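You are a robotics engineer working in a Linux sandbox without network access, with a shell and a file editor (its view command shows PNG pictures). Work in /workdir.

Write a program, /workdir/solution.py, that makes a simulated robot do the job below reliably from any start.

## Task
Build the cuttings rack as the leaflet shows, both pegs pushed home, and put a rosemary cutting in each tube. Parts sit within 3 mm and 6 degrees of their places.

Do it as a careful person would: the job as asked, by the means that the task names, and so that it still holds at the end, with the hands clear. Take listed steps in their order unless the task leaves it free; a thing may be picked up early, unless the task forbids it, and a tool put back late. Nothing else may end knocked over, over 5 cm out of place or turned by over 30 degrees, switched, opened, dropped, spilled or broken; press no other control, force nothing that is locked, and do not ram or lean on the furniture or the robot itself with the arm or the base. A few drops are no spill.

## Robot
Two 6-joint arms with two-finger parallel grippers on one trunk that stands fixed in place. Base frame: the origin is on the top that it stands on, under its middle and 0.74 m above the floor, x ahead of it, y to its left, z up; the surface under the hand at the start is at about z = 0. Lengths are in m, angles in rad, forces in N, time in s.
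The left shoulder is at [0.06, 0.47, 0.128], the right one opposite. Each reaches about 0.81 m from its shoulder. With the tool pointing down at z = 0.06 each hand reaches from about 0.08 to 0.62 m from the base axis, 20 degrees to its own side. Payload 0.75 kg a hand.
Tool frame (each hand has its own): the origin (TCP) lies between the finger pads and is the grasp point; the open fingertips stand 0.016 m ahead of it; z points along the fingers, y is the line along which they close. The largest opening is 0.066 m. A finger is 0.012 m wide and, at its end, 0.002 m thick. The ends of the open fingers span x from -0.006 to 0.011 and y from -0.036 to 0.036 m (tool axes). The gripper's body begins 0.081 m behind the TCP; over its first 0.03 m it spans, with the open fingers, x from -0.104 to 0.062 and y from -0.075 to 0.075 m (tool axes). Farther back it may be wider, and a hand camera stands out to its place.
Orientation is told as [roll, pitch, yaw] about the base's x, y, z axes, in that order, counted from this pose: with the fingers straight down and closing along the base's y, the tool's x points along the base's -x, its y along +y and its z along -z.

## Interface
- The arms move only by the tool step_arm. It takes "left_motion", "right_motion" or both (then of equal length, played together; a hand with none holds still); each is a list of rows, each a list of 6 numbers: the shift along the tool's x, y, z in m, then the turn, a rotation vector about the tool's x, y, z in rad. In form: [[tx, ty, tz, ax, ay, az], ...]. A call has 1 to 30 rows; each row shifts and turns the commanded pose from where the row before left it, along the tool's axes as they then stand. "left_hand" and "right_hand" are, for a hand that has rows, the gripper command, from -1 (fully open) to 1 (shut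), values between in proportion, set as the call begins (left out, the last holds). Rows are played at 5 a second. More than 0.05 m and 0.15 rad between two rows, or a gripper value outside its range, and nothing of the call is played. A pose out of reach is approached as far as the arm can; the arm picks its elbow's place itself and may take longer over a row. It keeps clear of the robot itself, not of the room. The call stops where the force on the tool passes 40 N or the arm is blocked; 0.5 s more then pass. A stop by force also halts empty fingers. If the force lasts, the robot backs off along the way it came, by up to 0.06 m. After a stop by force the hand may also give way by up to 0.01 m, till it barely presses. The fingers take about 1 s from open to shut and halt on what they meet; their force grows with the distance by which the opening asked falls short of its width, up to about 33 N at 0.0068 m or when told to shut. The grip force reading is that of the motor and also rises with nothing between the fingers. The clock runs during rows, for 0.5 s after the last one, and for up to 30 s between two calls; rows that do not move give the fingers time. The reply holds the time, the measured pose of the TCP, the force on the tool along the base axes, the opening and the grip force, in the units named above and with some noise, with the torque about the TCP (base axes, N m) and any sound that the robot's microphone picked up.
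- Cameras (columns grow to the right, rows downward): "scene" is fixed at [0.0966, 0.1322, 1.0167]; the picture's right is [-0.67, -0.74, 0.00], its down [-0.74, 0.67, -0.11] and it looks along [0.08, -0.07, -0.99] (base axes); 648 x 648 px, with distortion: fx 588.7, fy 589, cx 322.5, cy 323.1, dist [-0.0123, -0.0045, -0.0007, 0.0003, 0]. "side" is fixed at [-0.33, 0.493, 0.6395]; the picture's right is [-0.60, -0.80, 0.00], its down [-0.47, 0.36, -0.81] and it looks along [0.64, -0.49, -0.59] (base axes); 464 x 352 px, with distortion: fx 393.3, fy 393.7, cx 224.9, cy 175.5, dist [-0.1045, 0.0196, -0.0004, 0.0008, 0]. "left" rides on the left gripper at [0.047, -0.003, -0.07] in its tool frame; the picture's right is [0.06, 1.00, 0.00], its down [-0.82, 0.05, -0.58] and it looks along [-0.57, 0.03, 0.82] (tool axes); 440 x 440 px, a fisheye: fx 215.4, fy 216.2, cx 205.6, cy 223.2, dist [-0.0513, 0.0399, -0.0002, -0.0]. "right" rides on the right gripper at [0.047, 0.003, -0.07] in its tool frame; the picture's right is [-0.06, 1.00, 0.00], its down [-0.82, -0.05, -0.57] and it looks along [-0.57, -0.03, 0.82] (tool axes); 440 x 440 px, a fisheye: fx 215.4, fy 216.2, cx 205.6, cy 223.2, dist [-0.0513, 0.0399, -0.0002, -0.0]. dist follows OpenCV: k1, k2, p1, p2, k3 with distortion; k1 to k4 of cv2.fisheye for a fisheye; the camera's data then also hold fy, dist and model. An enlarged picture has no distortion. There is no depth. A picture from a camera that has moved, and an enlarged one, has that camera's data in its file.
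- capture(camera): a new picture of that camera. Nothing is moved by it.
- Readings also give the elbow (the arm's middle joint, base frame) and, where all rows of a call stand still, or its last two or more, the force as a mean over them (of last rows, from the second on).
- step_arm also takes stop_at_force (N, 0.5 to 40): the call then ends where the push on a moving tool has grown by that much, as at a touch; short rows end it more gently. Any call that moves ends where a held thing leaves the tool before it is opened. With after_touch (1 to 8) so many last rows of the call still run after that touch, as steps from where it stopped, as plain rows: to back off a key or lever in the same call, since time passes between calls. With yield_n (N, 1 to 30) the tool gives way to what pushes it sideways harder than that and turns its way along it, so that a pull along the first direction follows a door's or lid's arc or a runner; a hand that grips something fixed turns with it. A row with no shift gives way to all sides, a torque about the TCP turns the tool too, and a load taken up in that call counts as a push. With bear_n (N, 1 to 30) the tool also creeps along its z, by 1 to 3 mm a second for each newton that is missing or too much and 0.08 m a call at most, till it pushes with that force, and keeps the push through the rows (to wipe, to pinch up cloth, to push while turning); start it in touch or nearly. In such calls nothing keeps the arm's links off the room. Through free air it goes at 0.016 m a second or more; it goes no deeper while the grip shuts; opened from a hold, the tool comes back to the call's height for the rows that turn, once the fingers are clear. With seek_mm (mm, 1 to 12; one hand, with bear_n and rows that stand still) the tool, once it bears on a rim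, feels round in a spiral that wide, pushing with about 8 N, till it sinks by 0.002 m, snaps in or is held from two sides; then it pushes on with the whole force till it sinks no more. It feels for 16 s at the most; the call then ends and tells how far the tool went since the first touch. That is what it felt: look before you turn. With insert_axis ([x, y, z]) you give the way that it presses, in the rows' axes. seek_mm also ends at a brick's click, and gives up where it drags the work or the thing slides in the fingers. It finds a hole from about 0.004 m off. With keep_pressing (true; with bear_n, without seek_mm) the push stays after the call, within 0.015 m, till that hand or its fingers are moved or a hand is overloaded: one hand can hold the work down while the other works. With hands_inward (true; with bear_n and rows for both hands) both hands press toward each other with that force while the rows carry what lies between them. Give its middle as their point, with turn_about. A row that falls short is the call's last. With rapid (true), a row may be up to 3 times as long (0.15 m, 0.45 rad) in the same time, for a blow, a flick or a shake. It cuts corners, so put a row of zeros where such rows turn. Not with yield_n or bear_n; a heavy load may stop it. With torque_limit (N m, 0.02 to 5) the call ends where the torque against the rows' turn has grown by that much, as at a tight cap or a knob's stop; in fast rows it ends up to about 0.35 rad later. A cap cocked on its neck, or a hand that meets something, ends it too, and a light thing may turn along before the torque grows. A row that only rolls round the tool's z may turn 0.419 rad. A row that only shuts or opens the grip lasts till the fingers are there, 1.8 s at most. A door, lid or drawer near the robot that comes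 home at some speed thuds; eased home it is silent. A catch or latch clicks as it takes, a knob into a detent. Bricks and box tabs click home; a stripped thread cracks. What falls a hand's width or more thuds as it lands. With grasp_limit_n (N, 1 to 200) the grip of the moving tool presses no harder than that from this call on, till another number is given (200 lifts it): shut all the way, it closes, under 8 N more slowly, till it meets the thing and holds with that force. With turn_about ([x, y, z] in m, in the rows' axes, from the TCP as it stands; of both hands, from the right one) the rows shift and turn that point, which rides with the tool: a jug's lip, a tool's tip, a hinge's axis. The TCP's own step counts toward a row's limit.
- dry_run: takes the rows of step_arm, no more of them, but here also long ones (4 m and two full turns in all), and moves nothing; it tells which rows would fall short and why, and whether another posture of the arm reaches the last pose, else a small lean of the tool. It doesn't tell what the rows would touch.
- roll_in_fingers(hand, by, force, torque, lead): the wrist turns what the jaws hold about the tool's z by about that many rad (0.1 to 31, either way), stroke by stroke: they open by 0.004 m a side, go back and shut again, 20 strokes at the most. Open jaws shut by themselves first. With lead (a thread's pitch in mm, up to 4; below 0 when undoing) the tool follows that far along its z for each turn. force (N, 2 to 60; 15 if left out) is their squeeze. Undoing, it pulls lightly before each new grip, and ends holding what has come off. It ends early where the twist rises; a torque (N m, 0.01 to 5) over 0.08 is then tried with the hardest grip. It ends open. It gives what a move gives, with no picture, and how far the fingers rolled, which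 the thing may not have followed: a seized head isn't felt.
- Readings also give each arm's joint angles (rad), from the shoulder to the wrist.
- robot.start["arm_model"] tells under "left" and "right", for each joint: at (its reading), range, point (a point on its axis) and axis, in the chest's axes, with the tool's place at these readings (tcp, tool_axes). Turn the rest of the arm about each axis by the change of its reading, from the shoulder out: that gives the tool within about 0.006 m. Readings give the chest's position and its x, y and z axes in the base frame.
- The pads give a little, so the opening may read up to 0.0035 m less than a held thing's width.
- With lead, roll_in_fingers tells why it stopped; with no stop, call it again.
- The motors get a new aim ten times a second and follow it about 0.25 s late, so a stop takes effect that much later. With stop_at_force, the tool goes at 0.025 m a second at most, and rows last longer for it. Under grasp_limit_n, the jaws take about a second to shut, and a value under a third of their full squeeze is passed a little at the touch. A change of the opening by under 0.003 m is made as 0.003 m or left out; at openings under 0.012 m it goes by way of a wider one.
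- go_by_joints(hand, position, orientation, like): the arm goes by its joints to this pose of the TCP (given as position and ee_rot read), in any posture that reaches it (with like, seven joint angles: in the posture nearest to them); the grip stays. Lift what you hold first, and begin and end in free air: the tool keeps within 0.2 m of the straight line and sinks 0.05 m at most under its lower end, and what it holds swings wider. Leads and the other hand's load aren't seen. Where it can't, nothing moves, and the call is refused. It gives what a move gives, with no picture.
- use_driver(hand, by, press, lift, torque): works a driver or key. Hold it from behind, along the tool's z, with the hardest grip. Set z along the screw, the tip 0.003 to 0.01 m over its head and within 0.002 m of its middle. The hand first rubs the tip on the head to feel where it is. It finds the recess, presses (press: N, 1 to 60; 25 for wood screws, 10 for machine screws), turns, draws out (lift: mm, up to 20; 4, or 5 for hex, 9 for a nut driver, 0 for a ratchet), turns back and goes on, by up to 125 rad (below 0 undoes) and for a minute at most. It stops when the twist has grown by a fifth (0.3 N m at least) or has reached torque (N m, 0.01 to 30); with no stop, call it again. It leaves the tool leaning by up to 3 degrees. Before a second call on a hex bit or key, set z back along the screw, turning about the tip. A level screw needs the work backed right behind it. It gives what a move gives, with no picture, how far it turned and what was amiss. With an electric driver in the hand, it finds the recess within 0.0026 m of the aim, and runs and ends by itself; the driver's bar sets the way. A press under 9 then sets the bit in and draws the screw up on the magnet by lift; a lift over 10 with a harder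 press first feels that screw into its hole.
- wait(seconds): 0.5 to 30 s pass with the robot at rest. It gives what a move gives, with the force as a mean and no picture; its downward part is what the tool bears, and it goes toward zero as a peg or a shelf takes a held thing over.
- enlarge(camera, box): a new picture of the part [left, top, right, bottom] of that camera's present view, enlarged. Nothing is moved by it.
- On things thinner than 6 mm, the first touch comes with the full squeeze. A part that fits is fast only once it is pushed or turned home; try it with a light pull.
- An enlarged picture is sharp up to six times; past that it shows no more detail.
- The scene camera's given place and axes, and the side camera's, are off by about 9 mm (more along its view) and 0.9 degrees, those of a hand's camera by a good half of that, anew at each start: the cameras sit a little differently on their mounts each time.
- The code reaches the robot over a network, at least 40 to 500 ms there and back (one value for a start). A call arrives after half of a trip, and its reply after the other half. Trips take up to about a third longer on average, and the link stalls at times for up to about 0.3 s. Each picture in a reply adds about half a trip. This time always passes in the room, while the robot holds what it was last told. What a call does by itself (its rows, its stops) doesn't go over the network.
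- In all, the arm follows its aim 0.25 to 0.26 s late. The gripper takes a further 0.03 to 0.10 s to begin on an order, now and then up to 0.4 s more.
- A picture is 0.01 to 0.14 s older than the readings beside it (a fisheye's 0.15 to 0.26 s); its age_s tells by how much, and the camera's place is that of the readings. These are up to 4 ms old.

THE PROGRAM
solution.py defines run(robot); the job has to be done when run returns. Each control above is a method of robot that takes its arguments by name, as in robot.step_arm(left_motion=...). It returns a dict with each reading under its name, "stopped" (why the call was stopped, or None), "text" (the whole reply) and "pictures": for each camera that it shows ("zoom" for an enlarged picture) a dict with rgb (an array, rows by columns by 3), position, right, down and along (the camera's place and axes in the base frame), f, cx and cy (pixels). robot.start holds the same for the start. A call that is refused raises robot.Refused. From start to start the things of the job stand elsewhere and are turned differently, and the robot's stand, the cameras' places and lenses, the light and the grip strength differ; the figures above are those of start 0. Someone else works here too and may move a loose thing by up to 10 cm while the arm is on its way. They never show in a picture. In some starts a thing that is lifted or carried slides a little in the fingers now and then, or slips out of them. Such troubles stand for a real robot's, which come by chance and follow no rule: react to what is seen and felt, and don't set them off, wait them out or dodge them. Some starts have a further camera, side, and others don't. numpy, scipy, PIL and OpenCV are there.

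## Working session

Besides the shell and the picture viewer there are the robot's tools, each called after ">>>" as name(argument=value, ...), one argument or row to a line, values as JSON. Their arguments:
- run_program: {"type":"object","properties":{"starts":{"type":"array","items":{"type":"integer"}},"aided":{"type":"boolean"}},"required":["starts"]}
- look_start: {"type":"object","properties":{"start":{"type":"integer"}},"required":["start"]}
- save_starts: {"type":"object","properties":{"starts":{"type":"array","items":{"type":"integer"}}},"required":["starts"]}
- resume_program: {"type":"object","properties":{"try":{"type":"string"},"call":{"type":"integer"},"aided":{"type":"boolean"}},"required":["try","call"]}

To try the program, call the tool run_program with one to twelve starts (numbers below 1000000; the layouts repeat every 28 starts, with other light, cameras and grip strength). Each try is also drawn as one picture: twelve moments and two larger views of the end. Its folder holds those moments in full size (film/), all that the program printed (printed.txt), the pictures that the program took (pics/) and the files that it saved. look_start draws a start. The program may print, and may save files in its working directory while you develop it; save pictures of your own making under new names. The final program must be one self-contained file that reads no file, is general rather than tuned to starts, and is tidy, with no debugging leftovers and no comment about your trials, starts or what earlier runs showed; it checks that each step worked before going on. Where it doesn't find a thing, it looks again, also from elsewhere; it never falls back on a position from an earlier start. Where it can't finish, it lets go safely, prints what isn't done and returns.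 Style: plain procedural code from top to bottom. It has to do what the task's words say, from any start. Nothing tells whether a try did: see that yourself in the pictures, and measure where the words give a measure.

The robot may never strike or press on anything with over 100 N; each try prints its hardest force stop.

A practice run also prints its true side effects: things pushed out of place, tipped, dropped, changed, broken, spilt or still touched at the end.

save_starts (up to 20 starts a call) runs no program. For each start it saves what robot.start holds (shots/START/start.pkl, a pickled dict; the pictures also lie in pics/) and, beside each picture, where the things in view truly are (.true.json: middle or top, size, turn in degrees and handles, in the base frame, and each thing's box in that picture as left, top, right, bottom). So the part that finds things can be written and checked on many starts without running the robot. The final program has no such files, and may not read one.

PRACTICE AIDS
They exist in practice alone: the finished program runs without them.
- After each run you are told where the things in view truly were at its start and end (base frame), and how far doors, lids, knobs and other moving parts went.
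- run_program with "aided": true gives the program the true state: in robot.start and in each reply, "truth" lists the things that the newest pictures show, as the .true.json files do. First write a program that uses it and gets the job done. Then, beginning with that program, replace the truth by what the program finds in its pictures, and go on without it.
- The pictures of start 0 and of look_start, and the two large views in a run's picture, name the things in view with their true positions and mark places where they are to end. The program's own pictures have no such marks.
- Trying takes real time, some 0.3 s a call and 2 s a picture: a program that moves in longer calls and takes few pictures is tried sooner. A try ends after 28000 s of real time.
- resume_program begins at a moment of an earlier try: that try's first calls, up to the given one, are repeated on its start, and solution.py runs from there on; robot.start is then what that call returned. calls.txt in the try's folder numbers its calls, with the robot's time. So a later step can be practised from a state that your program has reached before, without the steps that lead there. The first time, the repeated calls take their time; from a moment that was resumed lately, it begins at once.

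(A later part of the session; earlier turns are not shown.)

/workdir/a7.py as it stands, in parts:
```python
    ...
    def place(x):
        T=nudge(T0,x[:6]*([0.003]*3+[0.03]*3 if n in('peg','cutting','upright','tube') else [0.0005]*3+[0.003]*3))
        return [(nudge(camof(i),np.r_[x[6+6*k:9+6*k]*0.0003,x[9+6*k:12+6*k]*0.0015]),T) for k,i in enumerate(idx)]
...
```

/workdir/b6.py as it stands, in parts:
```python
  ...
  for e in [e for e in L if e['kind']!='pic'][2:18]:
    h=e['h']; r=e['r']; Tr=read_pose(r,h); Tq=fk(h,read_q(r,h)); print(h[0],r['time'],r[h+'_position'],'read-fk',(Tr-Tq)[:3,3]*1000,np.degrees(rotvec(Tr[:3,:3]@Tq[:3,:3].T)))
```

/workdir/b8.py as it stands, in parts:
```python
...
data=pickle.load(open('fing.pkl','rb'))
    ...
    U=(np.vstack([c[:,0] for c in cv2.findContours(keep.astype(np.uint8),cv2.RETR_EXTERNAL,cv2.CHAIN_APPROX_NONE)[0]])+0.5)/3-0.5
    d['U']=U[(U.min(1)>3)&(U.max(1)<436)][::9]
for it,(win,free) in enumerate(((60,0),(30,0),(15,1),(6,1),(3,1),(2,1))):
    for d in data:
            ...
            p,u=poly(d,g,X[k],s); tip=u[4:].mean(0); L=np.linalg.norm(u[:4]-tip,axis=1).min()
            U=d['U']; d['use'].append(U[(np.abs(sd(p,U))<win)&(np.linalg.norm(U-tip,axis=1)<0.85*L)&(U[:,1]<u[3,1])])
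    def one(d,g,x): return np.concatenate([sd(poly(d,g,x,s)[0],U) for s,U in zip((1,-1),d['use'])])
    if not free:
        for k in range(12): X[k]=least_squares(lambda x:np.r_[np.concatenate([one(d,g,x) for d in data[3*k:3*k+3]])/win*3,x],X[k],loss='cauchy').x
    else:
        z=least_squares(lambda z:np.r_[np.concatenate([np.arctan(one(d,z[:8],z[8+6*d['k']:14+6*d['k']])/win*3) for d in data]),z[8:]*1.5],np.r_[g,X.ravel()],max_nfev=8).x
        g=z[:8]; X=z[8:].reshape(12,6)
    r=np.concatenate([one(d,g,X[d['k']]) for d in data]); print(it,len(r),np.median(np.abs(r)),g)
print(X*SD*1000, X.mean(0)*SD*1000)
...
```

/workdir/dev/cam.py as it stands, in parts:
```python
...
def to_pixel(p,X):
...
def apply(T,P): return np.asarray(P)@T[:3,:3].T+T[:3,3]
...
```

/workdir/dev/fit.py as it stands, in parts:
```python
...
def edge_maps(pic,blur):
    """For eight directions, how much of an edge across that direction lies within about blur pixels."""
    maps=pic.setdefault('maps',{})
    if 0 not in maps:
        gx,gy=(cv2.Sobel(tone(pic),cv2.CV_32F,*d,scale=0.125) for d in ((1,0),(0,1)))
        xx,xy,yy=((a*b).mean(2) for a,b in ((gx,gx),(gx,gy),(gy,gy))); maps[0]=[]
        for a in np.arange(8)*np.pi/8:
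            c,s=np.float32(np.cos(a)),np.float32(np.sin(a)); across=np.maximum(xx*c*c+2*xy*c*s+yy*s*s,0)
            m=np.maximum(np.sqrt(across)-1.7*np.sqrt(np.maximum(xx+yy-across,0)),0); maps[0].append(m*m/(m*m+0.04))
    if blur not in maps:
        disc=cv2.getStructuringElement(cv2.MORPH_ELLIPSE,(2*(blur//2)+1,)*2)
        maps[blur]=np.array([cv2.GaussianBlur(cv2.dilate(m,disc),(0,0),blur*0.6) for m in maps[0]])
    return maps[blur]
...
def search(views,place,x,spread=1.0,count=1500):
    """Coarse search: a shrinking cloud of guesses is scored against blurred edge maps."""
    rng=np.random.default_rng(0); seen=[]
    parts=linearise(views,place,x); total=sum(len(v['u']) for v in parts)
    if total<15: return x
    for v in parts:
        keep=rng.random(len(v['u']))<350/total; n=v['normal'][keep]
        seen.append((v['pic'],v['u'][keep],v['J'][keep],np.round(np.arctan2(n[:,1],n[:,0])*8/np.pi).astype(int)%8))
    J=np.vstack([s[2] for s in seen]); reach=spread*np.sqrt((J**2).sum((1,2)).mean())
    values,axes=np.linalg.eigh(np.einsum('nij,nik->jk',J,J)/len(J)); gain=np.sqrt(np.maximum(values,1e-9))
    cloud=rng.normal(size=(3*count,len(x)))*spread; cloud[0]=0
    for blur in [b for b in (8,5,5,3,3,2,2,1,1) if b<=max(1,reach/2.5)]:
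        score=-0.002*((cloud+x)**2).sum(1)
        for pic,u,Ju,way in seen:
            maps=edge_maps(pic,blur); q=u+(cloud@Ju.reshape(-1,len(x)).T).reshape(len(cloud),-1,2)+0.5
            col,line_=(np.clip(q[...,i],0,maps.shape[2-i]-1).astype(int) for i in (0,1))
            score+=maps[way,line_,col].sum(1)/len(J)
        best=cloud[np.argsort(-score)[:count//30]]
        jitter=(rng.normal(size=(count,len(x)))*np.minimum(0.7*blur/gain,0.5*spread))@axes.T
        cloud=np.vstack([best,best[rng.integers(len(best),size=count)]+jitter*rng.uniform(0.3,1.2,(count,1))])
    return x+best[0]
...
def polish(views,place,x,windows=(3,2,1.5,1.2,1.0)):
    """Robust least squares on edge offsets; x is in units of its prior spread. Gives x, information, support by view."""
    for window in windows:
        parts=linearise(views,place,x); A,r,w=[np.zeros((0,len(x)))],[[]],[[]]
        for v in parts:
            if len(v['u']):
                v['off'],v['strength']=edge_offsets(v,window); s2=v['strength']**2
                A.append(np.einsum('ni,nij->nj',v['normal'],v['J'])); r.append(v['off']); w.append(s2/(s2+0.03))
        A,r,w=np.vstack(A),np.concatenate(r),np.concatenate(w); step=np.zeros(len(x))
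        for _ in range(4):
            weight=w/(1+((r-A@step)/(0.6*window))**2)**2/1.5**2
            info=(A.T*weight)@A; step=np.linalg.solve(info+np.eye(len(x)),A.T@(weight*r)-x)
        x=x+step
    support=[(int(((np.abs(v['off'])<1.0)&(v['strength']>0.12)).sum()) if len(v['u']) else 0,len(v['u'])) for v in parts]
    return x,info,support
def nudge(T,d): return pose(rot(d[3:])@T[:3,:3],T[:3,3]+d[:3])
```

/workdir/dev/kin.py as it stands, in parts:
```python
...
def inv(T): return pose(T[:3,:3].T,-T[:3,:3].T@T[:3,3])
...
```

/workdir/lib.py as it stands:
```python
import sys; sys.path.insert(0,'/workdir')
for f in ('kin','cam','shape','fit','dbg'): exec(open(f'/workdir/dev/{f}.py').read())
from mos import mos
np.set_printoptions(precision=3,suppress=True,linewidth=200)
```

View /workdir/v/a.png

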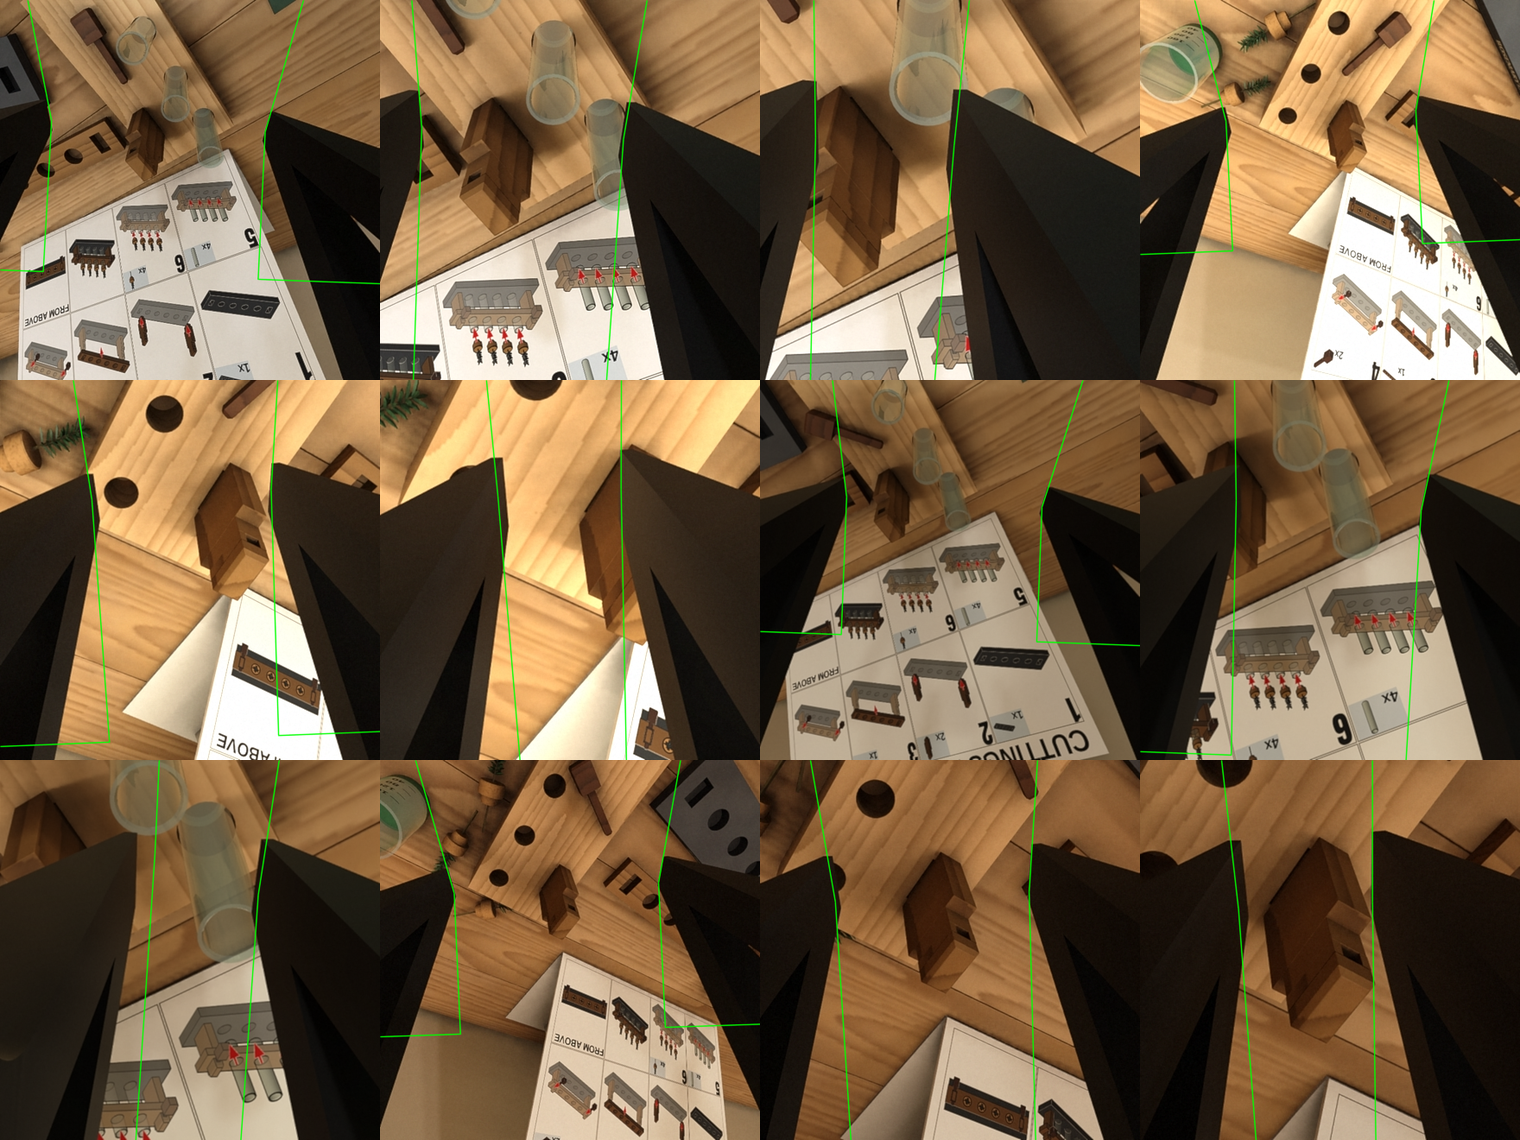

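```bash
cd /workdir; sed -i 's/&(np.linalg.norm(U-tip,axis=1)<0.85\*L)&(U\[:,1\]<u\[3,1\])/\&(np.linalg.norm(U-tip,axis=1)<0.2*d["pic"]["f"])/; s/z\[8:\]\*1.5\]/z[8:]*1.5,(z[:8]-[-3,9,-0.5,1.5,-12,18,0.5,10.])*0.3]/; s/((60,0),(30,0),(15,1)/((90,0),(50,0),(30,0),(20,1),(12,1)/; s/\[::9\]/[::5]/' b8.py; python3 b8.py
```

```text
0 16650 10.451080832486648 [ -3.    9.   -0.5   1.5 -12.   18.    0.5  10. ]
1 15069 8.076461830680913 [ -3.    9.   -0.5   1.5 -12.   18.    0.5  10. ]
2 13609 6.017146322518702 [ -3.    9.   -0.5   1.5 -12.   18.    0.5  10. ]
3 12251 7.169654479600833 [-13.5    4.73   0.49   1.78   6.04  13.86  -4.52   8.78]
4 8171 2.0816045636370077 [-12.09   5.52   0.07   1.62   7.2   12.93  -4.7   12.39]
5 6334 0.888743487925229 [-11.98   5.62   0.05   1.63   7.28  11.93  -4.71  14.47]
6 4937 0.4867159915136616 [-12.11   5.57   0.08   1.65   7.19  11.69  -4.67  14.83]
7 4342 0.3516180481158635 [-12.21   5.49   0.11   1.67   7.07  11.52  -4.65  15.02]
[[  6.03  -2.22 -12.4   -9.52   6.93  -1.85]
 [ -0.95  -3.83  -5.12  -2.37   0.29   2.01]
 [ -6.02  -1.24   5.42  -3.85  -5.8  -13.03]
 [  5.03   4.24  -7.96   2.27   1.77   8.85]
 [  4.32  -5.15   2.66  -1.69   4.19   1.42]
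 [  1.36   4.48 -17.06  -1.2   -1.33  11.64]
 [  4.31  -6.35 -12.82   3.88   3.44   2.2 ]
 [ -1.82   7.06   6.64  -3.5   -6.99   7.4 ]
 [ -4.43   2.69   5.92  -5.8    7.11  -5.83]
 [ -5.7   -4.46   4.76   6.45 -13.2  -11.21]
 [ -3.28  -6.81   0.16  -6.6    2.98   0.05]
 [  1.21   1.26  -7.57   4.34   0.98  -2.57]] [ 0.   -0.86 -3.11 -1.46  0.03 -0.08]
```

View /workdir/v/a.png

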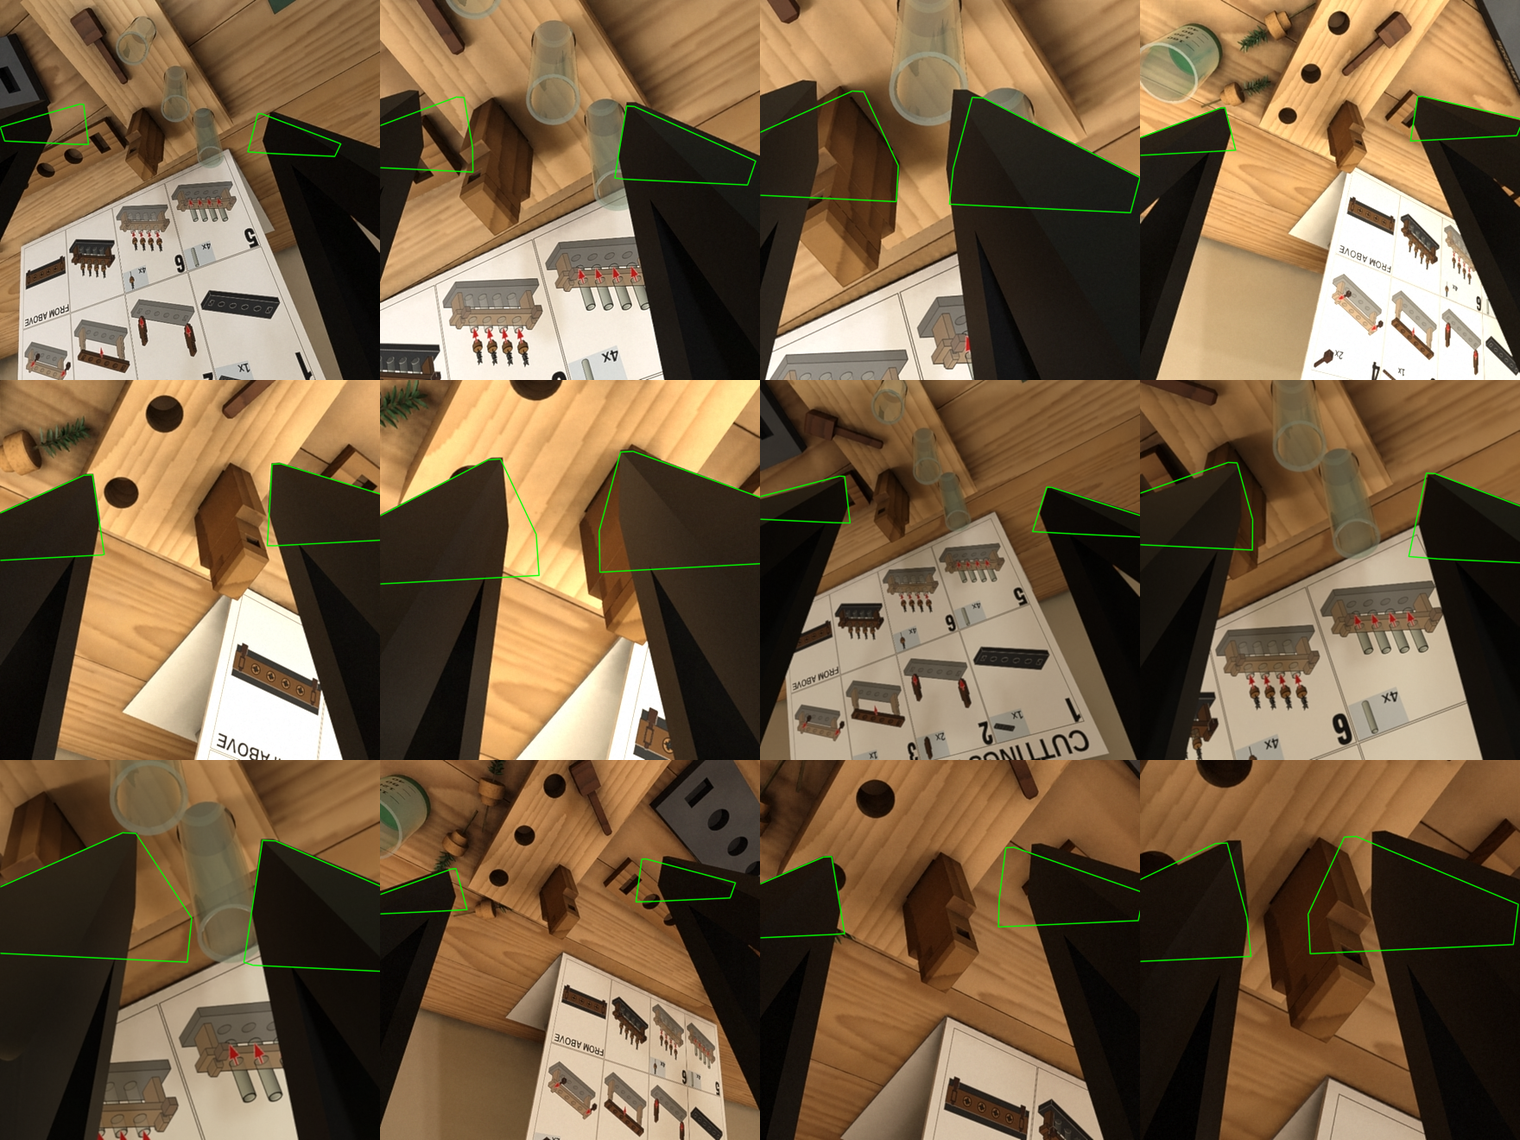

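```bash
cd /workdir; python3 - <<'E'
s=open('b8.py').read()
s=s.replace("    d['U']=U[","""    d['tips']=[]
    for i in range(1,n):
        if st[i,4]>15000 and st[i,1]+st[i,3]>600:
            ys,xs=np.nonzero(lab==i); side=1 if xs.mean()>660 else -1; j=np.argmin(ys+0.8*side*xs); d['tips'].append((side,(np.array([xs[j],ys[j]])+0.5)/3-0.5))
    d['U']=U[""")
s=s.replace("for it,(win,free) in enumerate(((90,0),(50,0),(30,0),(20,1),(12,1),(6,1),(3,1),(2,1))):","""for k in range(12):
    f=lambda x:np.r_[np.concatenate([to_pixel(d['pic'],apply(inv(nudge(d['M'],x*SD)),[0.009,s*d['op']/2,0.016]))-u for d in data[3*k:3*k+3] for s,u in d['tips']]),x*2]
    r=least_squares(f,X[k],loss='soft_l1'); X[k]=r.x; print(k,len(r.fun),np.median(np.abs(r.fun[:-6])),r.x*SD*1000)
g=np.array([-3,9,0,1.6,-12,18,1,13.]); G0=g.copy()
for it,(win,free) in enumerate(((12,1),(6,1),(3,1),(2,1))):""")
s=s.replace("(z[:8]-[-3,9,-0.5,1.5,-12,18,0.5,10.])*0.3","(z[:8]-G0)*0.5")
open('b8.py','w').write(s)
E
python3 b8.py
```

```text
0 20 4.456512699411846 [-0.1   2.75  8.33 -0.68  0.13  0.35]
1 20 0.32407099013319396 [ 2.09 -3.72 -4.17 -0.31  0.15  1.13]
2 18 0.7953100926639962 [-3.05 -0.58  5.39  1.16 -0.16 -5.84]
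3 22 18.213883440016133 [ 8.44  2.82 -8.54 -1.08  0.21  1.08]
4 18 0.30279523558223786 [ 8.03 -5.22  2.83  1.02  0.52 -1.51]
5 20 9.190571592526503 [-3.68  0.59  2.33  0.02 -0.2   0.17]
6 18 0.6177324115609792 [ 4.37 -9.81 -0.17  0.49  0.33 -1.14]
7 18 0.854091992810762 [-0.02  6.59  8.9  -0.78  0.15  1.7 ]
8 18 0.3359131903892276 [-0.7   3.3   6.95 -0.22  0.01 -1.  ]
9 20 1.7180192208411142 [-3.02 -4.4   4.59  0.32 -0.17  0.18]
10 18 2.018359755064168 [ 0.68 -6.46 -0.28  2.22  0.12 -1.74]
11 22 2.944171528352193 [-0.46 -1.97  3.66 -0.16  0.06  2.82]
0 10417 0.7493357075181812 [ -1.81   8.21  -0.04   1.56 -11.23  13.33   2.63  17.13]
1 9904 0.4981671740230098 [ -1.63   8.3   -0.05   1.59 -11.6   13.15   2.83  17.35]
2 9464 0.4034200975749358 [ -1.47   8.41  -0.07   1.57 -11.83  13.16   2.89  17.48]
3 8879 0.34717388489039536 [ -1.42   8.45  -0.08   1.55 -11.94  13.23   2.91  17.39]
[[ -2.5    2.76   9.41  -3.72  11.08  -0.93]
 [  1.44  -3.8   -4.53  -1.67   2.86   0.37]
 [ -4.12  -0.36   5.71   5.52   3.46  -9.68]
 [  7.9    3.56  -5.93  -1.99  -5.73   5.17]
 [  7.42  -5.53   3.3   -3.8   -0.4   -0.35]
 [ -1.91   0.56   3.38  -3.1   -6.95   1.15]
 [  4.36 -10.36   0.21  -4.41  -6.43  -2.59]
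 [  0.04   7.09   8.73   3.01  -4.92   2.5 ]
 [ -1.67   1.88   6.81 -14.08   5.13  -7.51]
 [ -3.77  -4.03   4.96   1.32  -2.16  -1.95]
 [ -0.93  -6.48   1.05  -5.75   5.04   6.27]
 [ -2.58  -2.44   4.09  -6.75  13.02  -1.38]] [ 0.31 -1.43  3.1  -2.95  1.17 -0.74]
```

View /workdir/v/a.png

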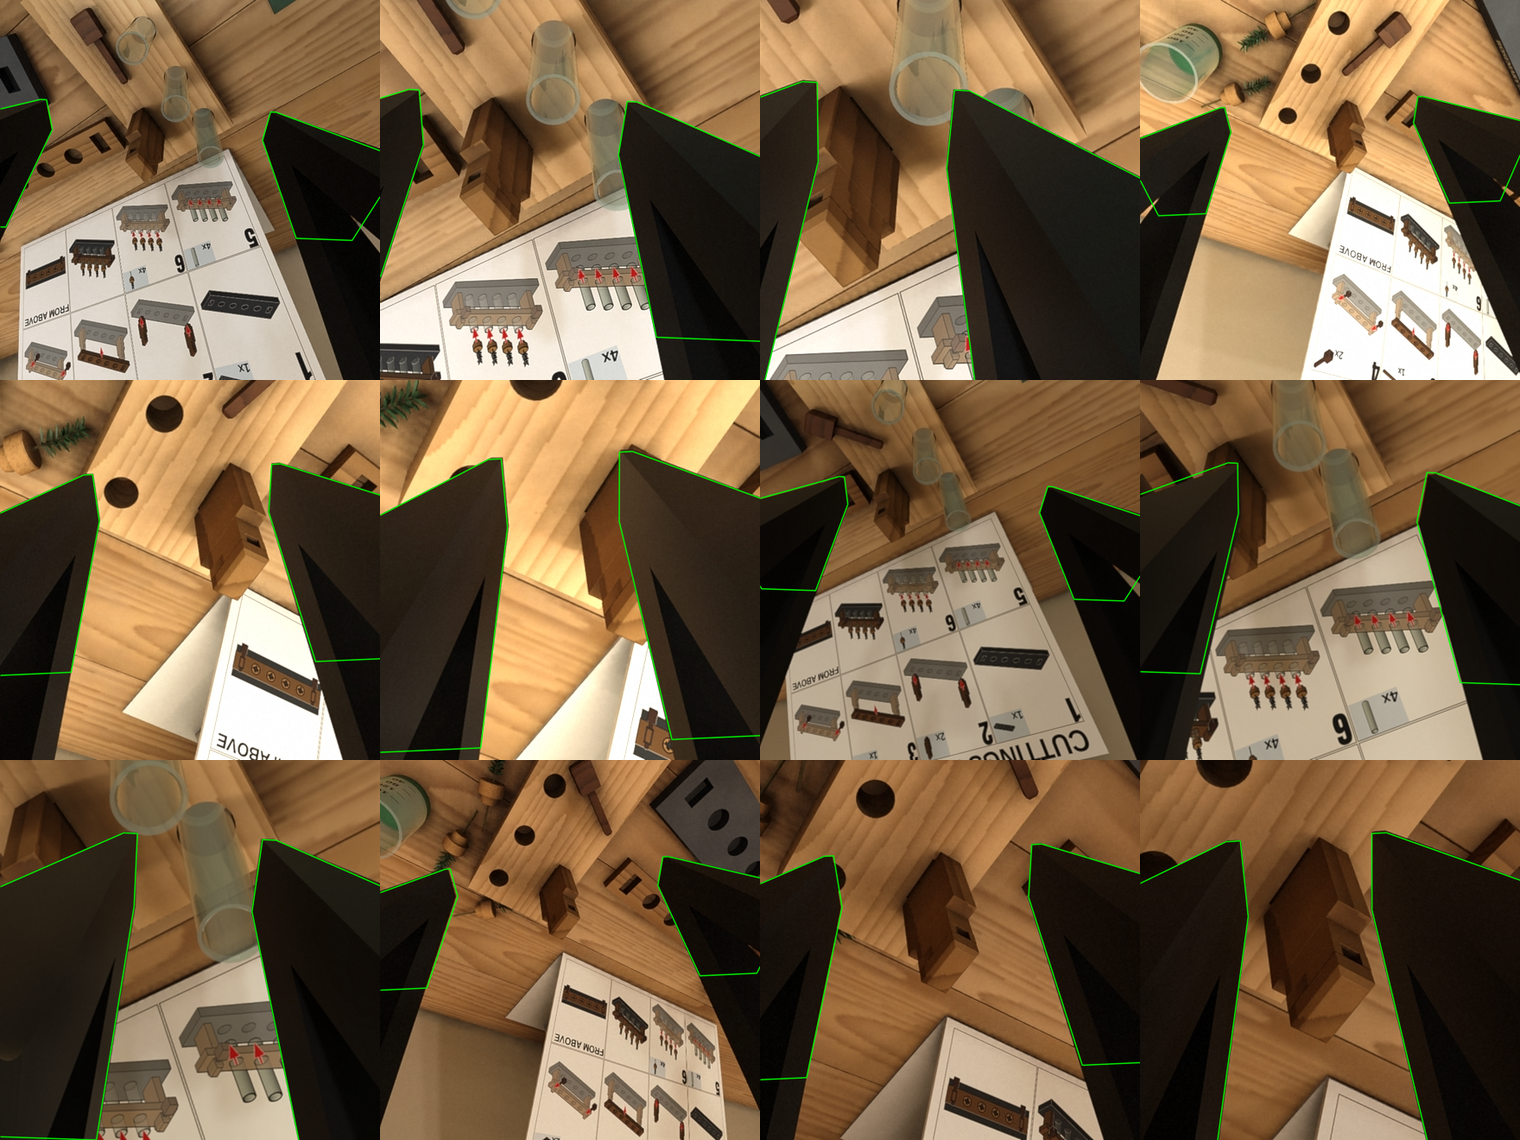

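```bash
mkdir -p /workdir/src; cd /workdir/src
cat > p1_geometry.py <<'E'
"""Builds the cuttings rack and plants it: uprights, rail, pegs, tubes, cuttings.

Parts are found by fitting their edges to the pictures. Each arm is first calibrated against the things on the
table. Every part is then looked at, gripped, measured in the fingers, set in and looked at again.
Poses are 4 x 4 matrices in the base frame. Every part goes into its place along its own -z.
"""
from types import SimpleNamespace as Record

import cv2
import numpy as np
from scipy.ndimage import distance_transform_edt, map_coordinates
from scipy.spatial import ConvexHull
from scipy.spatial.transform import Rotation

MM = 0.001
UP = np.array([0.0, 0.0, 1.0])


class Setback(Exception):
    """A step did not work out; the message says how."""


# ---------------------------------------------------------------- poses

def rx(a):
    c, s = np.cos(a), np.sin(a)
    return np.array([[1, 0, 0], [0, c, -s], [0, s, c]])


def ry(a):
    c, s = np.cos(a), np.sin(a)
    return np.array([[c, 0, s], [0, 1, 0], [-s, 0, c]])


def rz(a):
    c, s = np.cos(a), np.sin(a)
    return np.array([[c, -s, 0], [s, c, 0], [0, 0, 1]])


def rot(vector):
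    return cv2.Rodrigues(np.asarray(vector, float))[0]


def rotvec(R):
    return Rotation.from_matrix(R).as_rotvec()


def pose(R=np.eye(3), p=(0, 0, 0)):
    T = np.eye(4)
    T[:3, :3], T[:3, 3] = R, p
    return T


def inv(T):
    return pose(T[:3, :3].T, -T[:3, :3].T @ T[:3, 3])


def apply(T, points):
    return np.asarray(points) @ T[:3, :3].T + T[:3, 3]


def shifted(T, by):
    return pose(T[:3, :3], T[:3, 3] + by)


def small(change):
    """The pose for a shift and a rotation vector."""
    return pose(rot(change[3:]), change[:3])


def between(A, B, share):
    turn = rot(share * rotvec(A[:3, :3].T @ B[:3, :3]))
    return pose(A[:3, :3] @ turn, A[:3, 3] + share * (B[:3, 3] - A[:3, 3]))


def norm(v):
    return np.linalg.norm(v, axis=-1)


def unit(v):
    return np.asarray(v) / norm(v)[..., None]


def angle(a, b):
    return np.arccos(np.clip(np.dot(a, b), -1, 1))


# ---------------------------------------------------------------- arm kinematics

DOWN = np.diag([-1.0, 1.0, -1.0])
UPPER_ARM, FOREARM, HAND, CRANK = np.hypot(0.3, 0.06), 0.3, 0.1997, np.arctan2(0.06, 0.3)
JOINT_LOW = np.array([-2.9, -1.7, 0.26, -2.95, 0.12, -2.98])
JOINT_HIGH = np.array([2.9, 1.19, 2.9, 2.95, 2.16, 2.98])
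ARM_ERRORS = np.array([0.015, 0.015, 0.015, 0.03, 0.03, 0.04] + [0.008] * 3 + [0.015] * 3 + [0.002] * 3 + [0.006] * 3)


def chain(arm, q):
    """Tool pose, joint axes and a point on each axis, for an arm without errors."""
    s, turned = arm.side, rz(arm.side * q[0])
    elbow = arm.shoulder + turned @ ry(q[1] + CRANK)[:, 2] * UPPER_ARM
    fore = turned @ ry(q[1] + q[2])
    wrist = elbow + fore[:, 2] * FOREARM
    rolled = fore @ rz(s * q[3])
    R = rolled @ ry(q[4]) @ rz(s * q[5])
    axes = np.array([s * UP, turned[:, 1], turned[:, 1], s * fore[:, 2], rolled[:, 1], s * R[:, 2]])
    return pose(R, wrist + R[:, 2] * HAND), axes, np.array([arm.shoulder, arm.shoulder, elbow, wrist, wrist, wrist])


def plain_joints(arm, T):
    """Joint angles for a tool pose, elbow up, for an arm without errors."""
    s, wrist = arm.side, T[:3, 3] - T[:3, 2] * HAND - arm.shoulder
    reach = norm(wrist)
    heading, lean = np.arctan2(wrist[1], wrist[0]), np.arctan2(np.hypot(*wrist[:2]), wrist[2])
    upper = lean - np.arccos(np.clip((UPPER_ARM ** 2 + reach ** 2 - FOREARM ** 2) / (2 * UPPER_ARM * reach), -1, 1))
    fore = lean + np.arccos(np.clip((FOREARM ** 2 + reach ** 2 - UPPER_ARM ** 2) / (2 * FOREARM * reach), -1, 1))
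    M = (rz(heading) @ ry(fore)).T @ T[:3, :3]
    return np.array([s * heading, upper - CRANK, fore - upper + CRANK, s * np.arctan2(M[1, 2], M[0, 2]),
                     np.arccos(np.clip(M[2, 2], -1, 1)), s * np.arctan2(M[2, 1], -M[2, 0])])


def tool_pose(arm, q=None, errors=None):
    """Where the tool truly is; the errors are those of the joints, of the arm's stand and of its flange."""
    q, errors = arm.q if q is None else q, arm.errors if errors is None else errors
    return small(errors[6:12]) @ chain(arm, q + errors[:6])[0] @ small(errors[12:])


def joints_for(arm, T):
    """The joint readings at which the tool truly is at T, or None out of reach."""
    q = plain_joints(arm, inv(small(arm.errors[6:12])) @ T @ inv(small(arm.errors[12:])))
    q_read = q - arm.errors[:6]
    return q_read if q[2] > JOINT_LOW[2] and (q_read > JOINT_LOW).all() and (q_read < JOINT_HIGH).all() else None


def strain(q):
    """How awkward a posture is: stretched, folded, wrist straight, wrist bent or twisted far."""
    over = np.maximum(0, [1.0 - q[2], q[2] - 2.3, 0.8 - q[4], q[4] - 1.8, abs(q[3]) - 1.0, abs(q[5]) - 2.0])
    return over ** 2 @ [4, 4, 4, 6, 0.5, 1.5] + 0.03 * (q[3] ** 2 + q[5] ** 2)


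def lead(arm, q, way):
    """How far the command must lie beyond q against sag and friction; way is each joint's direction, -1 to 1."""
    T, axes, points = chain(arm, q)
    lever = (np.cross(T[:3, 3] - 0.13 * T[:3, 2] - points, -UP) * axes).sum(1)
    sag = np.array([0, 0.0053, 0.0185, 0, -0.001, 0]) - lever * [0, 0.0617, 0.0782, 0.12, 0.014, 0]
    friction = np.array([0.0029, 0.0056, -0.0027, 0.0034, 0.0048, 0.0034]) + np.abs(lever) * [0, 0.029, 0.032, 0, 0, 0]
    return sag + way * np.maximum(friction, 0.002)


E
cat > p2_shapes.py <<'E'
# ---------------------------------------------------------------- shapes

def loft(sections, at=(0, 0, 0), turn=np.eye(3)):
    """Rings of corners from sections in mm, each (z, radius) or (z, half x, half y)."""
    a = np.linspace(0, 2 * np.pi, 32, endpoint=False)
    circle, square = np.column_stack([np.cos(a), np.sin(a)]), np.array([[1, 1], [-1, 1], [-1, -1], [1, -1]])
    rings = [np.insert((circle if len(size) == 1 else square) * np.array(size, float), 2, z, 1) for z, *size in sections]
    return [(ring @ turn.T + at) * MM for ring in rings]


def hulls(lofts):
    """The convex pieces of lofts, each as the equations of its faces."""
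    return [np.unique(ConvexHull(np.vstack([a, b])).equations.round(7), axis=0)
            for rings in lofts for a, b in zip(rings, rings[1:]) if norm(a.mean(0) - b.mean(0)) > 1e-6]


def outside(pieces, points):
    """About how far the points lie outside the nearest convex piece; below zero inside."""
    return np.min([(points @ faces[:, :3].T + faces[:, 3]).max(-1) for faces in pieces], 0)


def along_lines(lines, step):
    """Points spread along the lines, and the lines' directions there."""
    points, ways = [np.zeros((0, 3))], [np.zeros((0, 3))]
    for a, b in lines:
        count = max(1, round(norm(b - a) / (step * max(1, norm(b - a) / 0.06) ** 0.5)))
        points.append(a + (np.arange(count)[:, None] + 0.5) / count * (b - a))
        ways.append(np.tile(unit(b - a), (count, 1)))
    return np.vstack(points), np.vstack(ways)


def lump(*lofts):
    """A shape that is only in the way, of sight or of the arm."""
    corners = np.vstack([ring for rings in lofts for ring in rings])
    return Record(solids=hulls(lofts), holes=[], corners=corners, low=corners.min(0), high=corners.max(0))


def make_shape(solids, holes=(), soft=(), step=0.003):
    """A shape with points on its sharp edges; soft lofts take room but show no edges."""
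    shape, lines, flanks = lump(*solids, *soft), [], []
    for k, rings in enumerate([*solids, *holes]):
        edges = [(ring[i - 1], ring[i]) for ring in rings for i in range(len(ring))]
        for a, b in zip(rings, rings[1:]):
            if len(a) == 4:
                edges += zip(a, b)
            elif k < len(solids) and b[0, 2] - a[0, 2] > 0.003:
                flanks.append((a[0, 0], a[0, 2], b[0, 0], b[0, 2]))
        lines += [(a, b) for a, b in edges if len(rings[0]) > 4 or norm(b - a) > 0.0045]
    points, ways = along_lines(lines, step)
    across, a = unit(np.cross(ways, [0.31, 0.57, 0.76])), np.linspace(0, 2 * np.pi, 36, endpoint=False)[:, None, None]
    around = points + 0.0004 * (across * np.cos(a) + np.cross(ways, across) * np.sin(a))
    shape.holes, shape.flanks = hulls(holes), flanks
    filled = ((outside(hulls(solids), around) < 0) & (outside(shape.holes, around) > 0 if holes else True)).sum(0)
    sharp = (filled > 2) & (filled < 34) & (np.abs(filled - 18) >= 3)
    shape.points, shape.ways = points[sharp], ways[sharp]
    return shape


def plate(half_x, half_y, top, floor, pits):
    """A block with pits (x, y, size) sunk into it from above."""
    return make_shape([loft([(0, half_x, half_y), (top, half_x, half_y)])],
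                      [loft([(z, *size) for z in (floor, top, top + 1)], (x, y, 0)) for x, y, *size in pits])


SLOTS, SOCKETS, STOCK = (-125, 125), (-78, -26, 26, 78), (-90, -30, 30, 90)
RACK_PITS = [(x, 0, 8.4, 15.4) for x in SLOTS] + [(x, 0, 13.4) for x in SOCKETS]
PEG_HOLE = 97.1
SHAPES = {
    "base": plate(150, 45, 24, 8, RACK_PITS),
    "rail": plate(150, 25, 16, 0, RACK_PITS),
    "tube holder": plate(56, 120, 40, 4, [(-30, y, 13.5) for y in STOCK]),
    "cutting holder": plate(56, 120, 50, 4, [(30, y, 11.5) for y in STOCK]),
    "upright": make_shape(
        [loft([(0, 6.1, 13.1), (3, 8, 15), (16, 8, 15), (16, 8, 23), (76, 8, 23), (76, 8, 15), (110, 8, 15),
               (113, 6.1, 13.1)])],
        [loft([(z, 4.35, 4.35) for z in (-16, -15, 15, 16)], (0, 0, PEG_HOLE), rx(np.pi / 2))], step=0.002),
    "peg": make_shape([loft([(-52, 2.5, 2.5), (-49.5, 3.9, 3.9), (0, 3.9, 3.9), (0, 10, 10), (26.5, 10, 10),
                             (28, 8.5, 8.5)])], step=0.0015),
    "tube": make_shape([loft([(0, 10), (2.5, 12.5), (125, 12.5)])], [loft([(3, 11), (125, 11), (126, 11)])]),
    "cutting": make_shape([loft([(-10, 8.5), (-6, 9.9), (0, 9.9), (0, 14.5), (13.2, 14.5), (14, 13.7)]),
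                           loft([(-44, 1.4), (-10, 1.4)])], soft=[loft([(14, 8), (35, 11), (53, 5)])], step=0.002),
}
MAST = lump(loft([(0, 58), (35, 58), (35, 28), (700, 28)]))
ARM_STAND = lump(loft([(0, 100), (25, 100), (25, 70), (160, 70)]))

# One finger as rings of corners (its inner face at y = 0), and the balls (x, y, z, radius) that enclose the gripper.
FINGER = [np.array([[x1, y, z], [x0, y, z], [x0, 0, z], [x1, 0, z]]) * MM
          for z, x0, x1, y in ((16, -2.5, 9.5, 2), (-16, -12.5, 14, 17), (-52, -27, 27, 23), (-81, -27, 27, 23))]
FINGER_SHAPE = lump(FINGER)
FINGER_POINTS = np.array([a + t * (b - a) for near, far, count in zip(FINGER, FINGER[1:], (7, 4, 2))
                          for a, b in zip([*near, near[:2].mean(0), near[2:].mean(0)],
                                          [*far, far[:2].mean(0), far[2:].mean(0)])
                          for t in np.arange(count) / count])
GRIPPER_BALLS = MM * np.array(
    [(x, y, -98, 19) for x in (-14, 14) for y in (-59, -30, 0, 30, 59)] + [(0, 0, z, 45) for z in (-130, -165, -200)]
    + [(-82, 0, -106, 31), (-48, 0, -108, 26), (50, 0, -74, 17), (38, 0, -92, 17)])
MIRROR = pose(np.diag([1.0, -1.0, 1.0]))


def finger_poses(tool, opening):
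    return [tool @ side @ pose(p=(0, opening / 2, 0)) for side in (np.eye(4), MIRROR)]


def fingertip_shape(opening):
    """The outline of both fingertips as the hand's camera sees it."""
    line = MM * np.array([(-9, 2.2, -8), (-1.1, -0.1, 14), (8.75, -0.1, 14), (8.75, 1.55, 14), (12.3, 13.2, -8)])
    lines = [pair for T in finger_poses(np.eye(4), opening) for pair in zip(apply(T, line), apply(T, line[1:]))]
    points, ways = along_lines(lines, 0.001)
    return Record(points=points, ways=ways, flanks=[], solids=[], holes=[], low=points.min(0), high=points.max(0))


def crossing(faces, points, way):
    """Where rays enter and leave a convex piece."""
    rate = way @ faces[:, :3].T
    at = -(points @ faces[:, :3].T + faces[:, 3]) / np.where(np.abs(rate) < 1e-9, 1e-9, rate)
    return np.where(rate <= -1e-9, at, -9).max(1), np.where(rate > -1e-9, at, 9).min(1)


def hidden(shape, points, eye, skin):
    """Which points lie behind more than skin of the shape; all in the shape's frame."""
    way, middle, out = unit(eye - points), (shape.low + shape.high) / 2, np.zeros(len(points), bool)
    near = norm(np.cross(middle - points, way)) < norm(shape.high - middle)
    if near.any():
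        points, way = points[near], way[near]
        gaps = [crossing(faces, points, way) for faces in shape.holes]
        for faces in shape.solids:
            enter, leave = crossing(faces, points, way)
            enter, leave = np.maximum(enter, 0), np.minimum(leave, norm(eye - points))
            hollow = sum(np.maximum(0, np.minimum(leave, b) - np.maximum(enter, a)) for a, b in gaps)
            out[near] |= leave - enter - hollow > skin
    return out


def outline(shape, eye):
    """Points and directions on the sharp edges and on the flanks of round parts, as seen from the eye."""
    lines = []
    for r0, z0, r1, z1 in shape.flanks:
        cosine = (r0 + (r1 - r0) * (eye[2] - z0) / (z1 - z0)) / (np.hypot(*eye[:2]) + 1e-9)
        for side in (1, -1) if abs(cosine) < 1 else ():
            out = rz(np.arctan2(eye[1], eye[0]) + side * np.arccos(cosine))[:, 0]
            lines.append((out * r0 + UP * z0, out * r1 + UP * z1))
    points, ways = along_lines(lines, 0.0015)
    return np.vstack([shape.points, points]), np.vstack([shape.ways, ways])


E
cat > p3_pictures.py <<'E'
# ---------------------------------------------------------------- pictures and edge fitting

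def make_picture(data):
    """A picture with its lens and its camera's given pose; blinds are the (shape, pose) that ride in front of it."""
    u, _, v = np.linalg.svd(np.column_stack([data["right"], data["down"], data["along"]]))
    return Record(rgb=data["rgb"], focus=np.array([data["f"], data.get("fy", data["f"])]),
                  centre=np.array([data["cx"], data["cy"]]), model=data.get("model"), dist=data.get("dist"),
                  camera=pose(u @ v, data["position"]), blinds=[], cache={})


def to_pixel(pic, X):
    """Pixels of points that are given in the camera's frame."""
    k = pic.dist
    if pic.model == "fisheye":
        r = norm(X[..., :2])[..., None] + 1e-12
        t = np.arctan2(r, X[..., 2:])
        flat = X[..., :2] / r * t * np.polyval([k[3], k[2], k[1], k[0], 1], t * t)
    else:
        flat = X[..., :2] / np.maximum(X[..., 2:], 1e-6)
        if pic.model:
            flat = flat * np.polyval([k[4], k[1], k[0], 1], np.minimum(norm(flat)[..., None] ** 2, 2))
    return flat * pic.focus + pic.centre


def project(pic, points):
    return to_pixel(pic, apply(inv(pic.camera), points))


def on_plane(pic, pixel, z):
    """The point at height z that shows at a pixel."""
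    flat = (np.asarray(pixel, float) - pic.centre) / pic.focus
    t = norm(flat) + 1e-9
    ray = pic.camera[:3, :3] @ (np.append(flat / t * np.sin(t), np.cos(t)) if pic.model == "fisheye" else [*flat, 1])
    return pic.camera[:3, 3] + ray * (z - pic.camera[2, 3]) / min(ray[2], -0.01)


def in_picture(pic, pixels, margin=4):
    inside = ((pixels > margin) & (pixels < np.array(pic.rgb.shape[1::-1]) - 1 - margin)).all(-1)
    return inside & (norm(pixels - pic.centre) < 1.04 * pic.focus[0]) if pic.model == "fisheye" else inside


def sample(image, pixels):
    grid = np.asarray(pixels, np.float32)
    return cv2.remap(image, grid[..., 0], grid[..., 1], cv2.INTER_LINEAR, borderMode=cv2.BORDER_REPLICATE)


def cut_out(pic, point, radius, pixel_size=0.0):
    """The part of a picture around a point, scaled down where its pixels are finer than pixel_size there."""
    per_metre = pic.focus[0] / norm(point - pic.camera[:3, 3])
    middle, half, size = project(pic, point), 1.3 * radius * per_metre, np.array(pic.rgb.shape[1::-1])
    low, high = np.clip(middle - half, 0, size - 16).astype(int), np.clip(middle + half, 16, size).astype(int)
    rgb = pic.rgb[low[1]:max(high[1], low[1] + 16), low[0]:max(high[0], low[0] + 16)]
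    scale = 1 / max(1.0, pixel_size * per_metre)
    rgb = cv2.resize(rgb, None, fx=scale, fy=scale, interpolation=cv2.INTER_AREA)
    return Record(**{**vars(pic), "rgb": rgb, "focus": pic.focus * scale,
                     "centre": (pic.centre - low + 0.5) * scale - 0.5, "cache": {}})


def tone(pic):
    """The picture with even contrast in light and shade, and its colours stressed."""
    if "tone" not in pic.cache:
        value = np.sqrt(pic.rgb.astype(np.float32) + 6)
        value *= 10 / np.percentile(value, 75)
        grey = value.mean(2, keepdims=True)
        pic.cache["tone"] = cv2.GaussianBlur(grey, (0, 0), 0.6)[..., None] + 2.5 * cv2.GaussianBlur(value - grey, (0, 0), 1)
    return pic.cache["tone"]


def edge_maps(pic, blur):
    """For eight directions, how much of an edge across that direction lies within about blur pixels."""
    if "edges" not in pic.cache:
        gx, gy = (cv2.Sobel(tone(pic), cv2.CV_32F, *order, scale=0.125) for order in ((1, 0), (0, 1)))
        xx, xy, yy = ((a * b).mean(2) for a, b in ((gx, gx), (gx, gy), (gy, gy)))
        pic.cache["edges"] = []
        for c, s in [(float(np.cos(a)), float(np.sin(a))) for a in np.arange(8) * np.pi / 8]:
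            across = np.maximum(xx * c * c + 2 * xy * c * s + yy * s * s, 0)
            edge = np.maximum(np.sqrt(across) - 1.7 * np.sqrt(np.maximum(xx + yy - across, 0)), 0) ** 2
            pic.cache["edges"].append(edge / (edge + 0.04))
    if pic.cache.get("blur") != blur:
        disc = cv2.getStructuringElement(cv2.MORPH_ELLIPSE, (2 * (blur // 2) + 1,) * 2)
        maps = [cv2.GaussianBlur(cv2.dilate(edges, disc), (0, 0), 0.6 * blur) for edges in pic.cache["edges"]]
        pic.cache.update(blur=blur, maps=np.array(maps))
    return pic.cache["maps"]


def visible_edges(pic, camera, shape, T, others):
    """The edge points of the shape at T that the camera sees: the points, their pixels and the edges' normals."""
    points, ways = outline(shape, apply(inv(T), camera[:3, 3]))
    seen = inv(camera) @ T
    X = apply(seen, points)
    pixels = to_pixel(pic, X)
    along = to_pixel(pic, apply(seen, points + 1e-4 * ways)) - pixels
    keep = np.flatnonzero((X[:, 2] > 0.01) & in_picture(pic, pixels) & (norm(along) > 2.5e-5 * pic.focus[0] / norm(X)))
    blinds = [(blind, camera @ at) for blind, at in pic.blinds]
    for other, at in [(shape, T), *blinds, *others]:
        skin = 0.0004 if at is T else 0.002
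        keep = keep[~hidden(other, apply(inv(at) @ T, points[keep]), apply(inv(at), camera[:3, 3]), skin)]
    return points[keep], pixels[keep], unit(along[keep])[:, ::-1] * [1, -1]


def direction_index(normals):
    return np.round(np.arctan2(normals[:, 1], normals[:, 0]) * 8 / np.pi).astype(int) % 8


def linearise(views, place, x):
    """The visible edges of each view (picture, shape, things in the way), and how their pixels move with x.

    place(x) gives the camera's and the shape's pose for each view; x counts in units of its expected spread.
    """
    moved, found = [place(x + 0.01 * change) for change in np.eye(len(x))], []
    for k, ((pic, shape, others), (camera, T)) in enumerate(zip(views, place(x))):
        points, pixels, normals = visible_edges(pic, camera, shape, T, others)
        if len(points):
            slope = [(to_pixel(pic, apply(inv(m[k][0]) @ m[k][1], points)) - pixels) / 0.01 for m in moved]
            found.append(Record(pic=pic, pixels=pixels, normals=normals, slope=np.stack(slope, -1)))
    return found


def search(views, place, x, count=1200):
    """Coarse fit: a shrinking cloud of guesses is scored against ever sharper edge maps."""
    rng, found = np.random.default_rng(0), linearise(views, place, x)
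    total = sum(len(edges.pixels) for edges in found)
    if total < 15:
        return x
    for edges in found:
        keep = np.linspace(0, len(edges.pixels) - 1, int(np.ceil(len(edges.pixels) * min(1, 300 / total)))).astype(int)
        edges.pixels, edges.slope, edges.index = edges.pixels[keep], edges.slope[keep], direction_index(edges.normals[keep])
    slope = np.vstack([edges.slope for edges in found])
    gains, axes = np.linalg.eigh(np.einsum("nij,nik->jk", slope, slope) / len(slope))
    cloud = best = np.vstack([np.zeros(len(x)), rng.normal(size=(3 * count, len(x)))])
    for blur in [b for b in (8, 5, 5, 3, 3, 2, 2, 1, 1) if b <= max(1, np.sqrt(gains.sum()) / 2.5)]:
        score = -0.002 * ((cloud + x) ** 2).sum(1)
        for edges in found:
            maps = edge_maps(edges.pic, blur)
            at = edges.pixels + 0.5 + (cloud @ edges.slope.reshape(-1, len(x)).T).reshape(len(cloud), -1, 2)
            at = np.clip(at, 0, np.array(maps.shape[:0:-1]) - 1).astype(int)
            score += maps[edges.index, at[..., 1], at[..., 0]].sum(1) / len(slope)
        best = cloud[np.argsort(-score)[:count // 30]]
        jitter = rng.normal(size=(count, len(x))) * np.minimum(0.7 * blur / np.sqrt(np.abs(gains) + 1e-9), 0.5) @ axes.T
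        cloud = np.vstack([best, best[rng.integers(len(best), size=count)] + jitter * rng.uniform(0.3, 1.2, (count, 1))])
    return x + best[0]


def edge_offsets(edges, window):
    """Along each normal: how far off the likeliest edge within the window lies, and its strength."""
    steps, normals = np.arange(-np.ceil(2 * window) - 1.5, np.ceil(2 * window) + 2, 0.5), edges.normals[:, None]
    line = edges.pixels[:, None] + steps[:, None] * normals
    profile = sum(sample(tone(edges.pic), line + aside * normals[..., ::-1] * [1, -1]) for aside in (-1.5, 0, 1.5)) / 3
    contrast, steps = np.sqrt(((profile[:, 2:] - profile[:, :-2]) ** 2).mean(2)), steps[2:-2]
    a, b, c = contrast[:, :-2], contrast[:, 1:-1], contrast[:, 2:]
    rank = ((b >= a) & (b > c)) * b / (b + 0.4) * np.exp(-0.5 * (steps / window) ** 2)
    at = np.arange(len(rank)), rank.argmax(1)
    a, b, c = a[at], b[at], c[at]
    return steps[at[1]] + 0.25 * (a - c) / np.minimum(a - 2 * b + c, -1e-6), np.where(rank[at] > 0, b, 0)


def polish(views, place, x, windows=(3, 2, 1.5, 1.0)):
    """Fine fit by robust least squares. Gives x, its covariance and the share of the edges that truly show."""
    result = Record(x=x, covariance=np.eye(len(x)), support=0.0, count=0)
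    for window in windows:
        found = linearise(views, place, x)
        if not found:
            break
        A = np.vstack([np.einsum("ni,nij->nj", edges.normals, edges.slope) for edges in found])
        offset, strength = np.hstack([edge_offsets(edges, window) for edges in found])
        step = np.zeros(len(x))
        for _ in range(4):
            weight = strength ** 2 / (strength ** 2 + 0.03) / (1 + ((offset - A @ step) / (0.6 * window)) ** 2) ** 2 / 2.25
            covariance = np.linalg.inv((A.T * weight) @ A + np.eye(len(x)))
            step = covariance @ (A.T @ (weight * offset) - x)
        x = x + step
        support = np.mean(strength ** 2 / (strength ** 2 + 0.02) * np.exp(-((offset - A @ step) / 0.9) ** 2))
        result = Record(x=x, covariance=covariance, support=support, count=len(offset))
    return result


E
```

```text
(no output)
```

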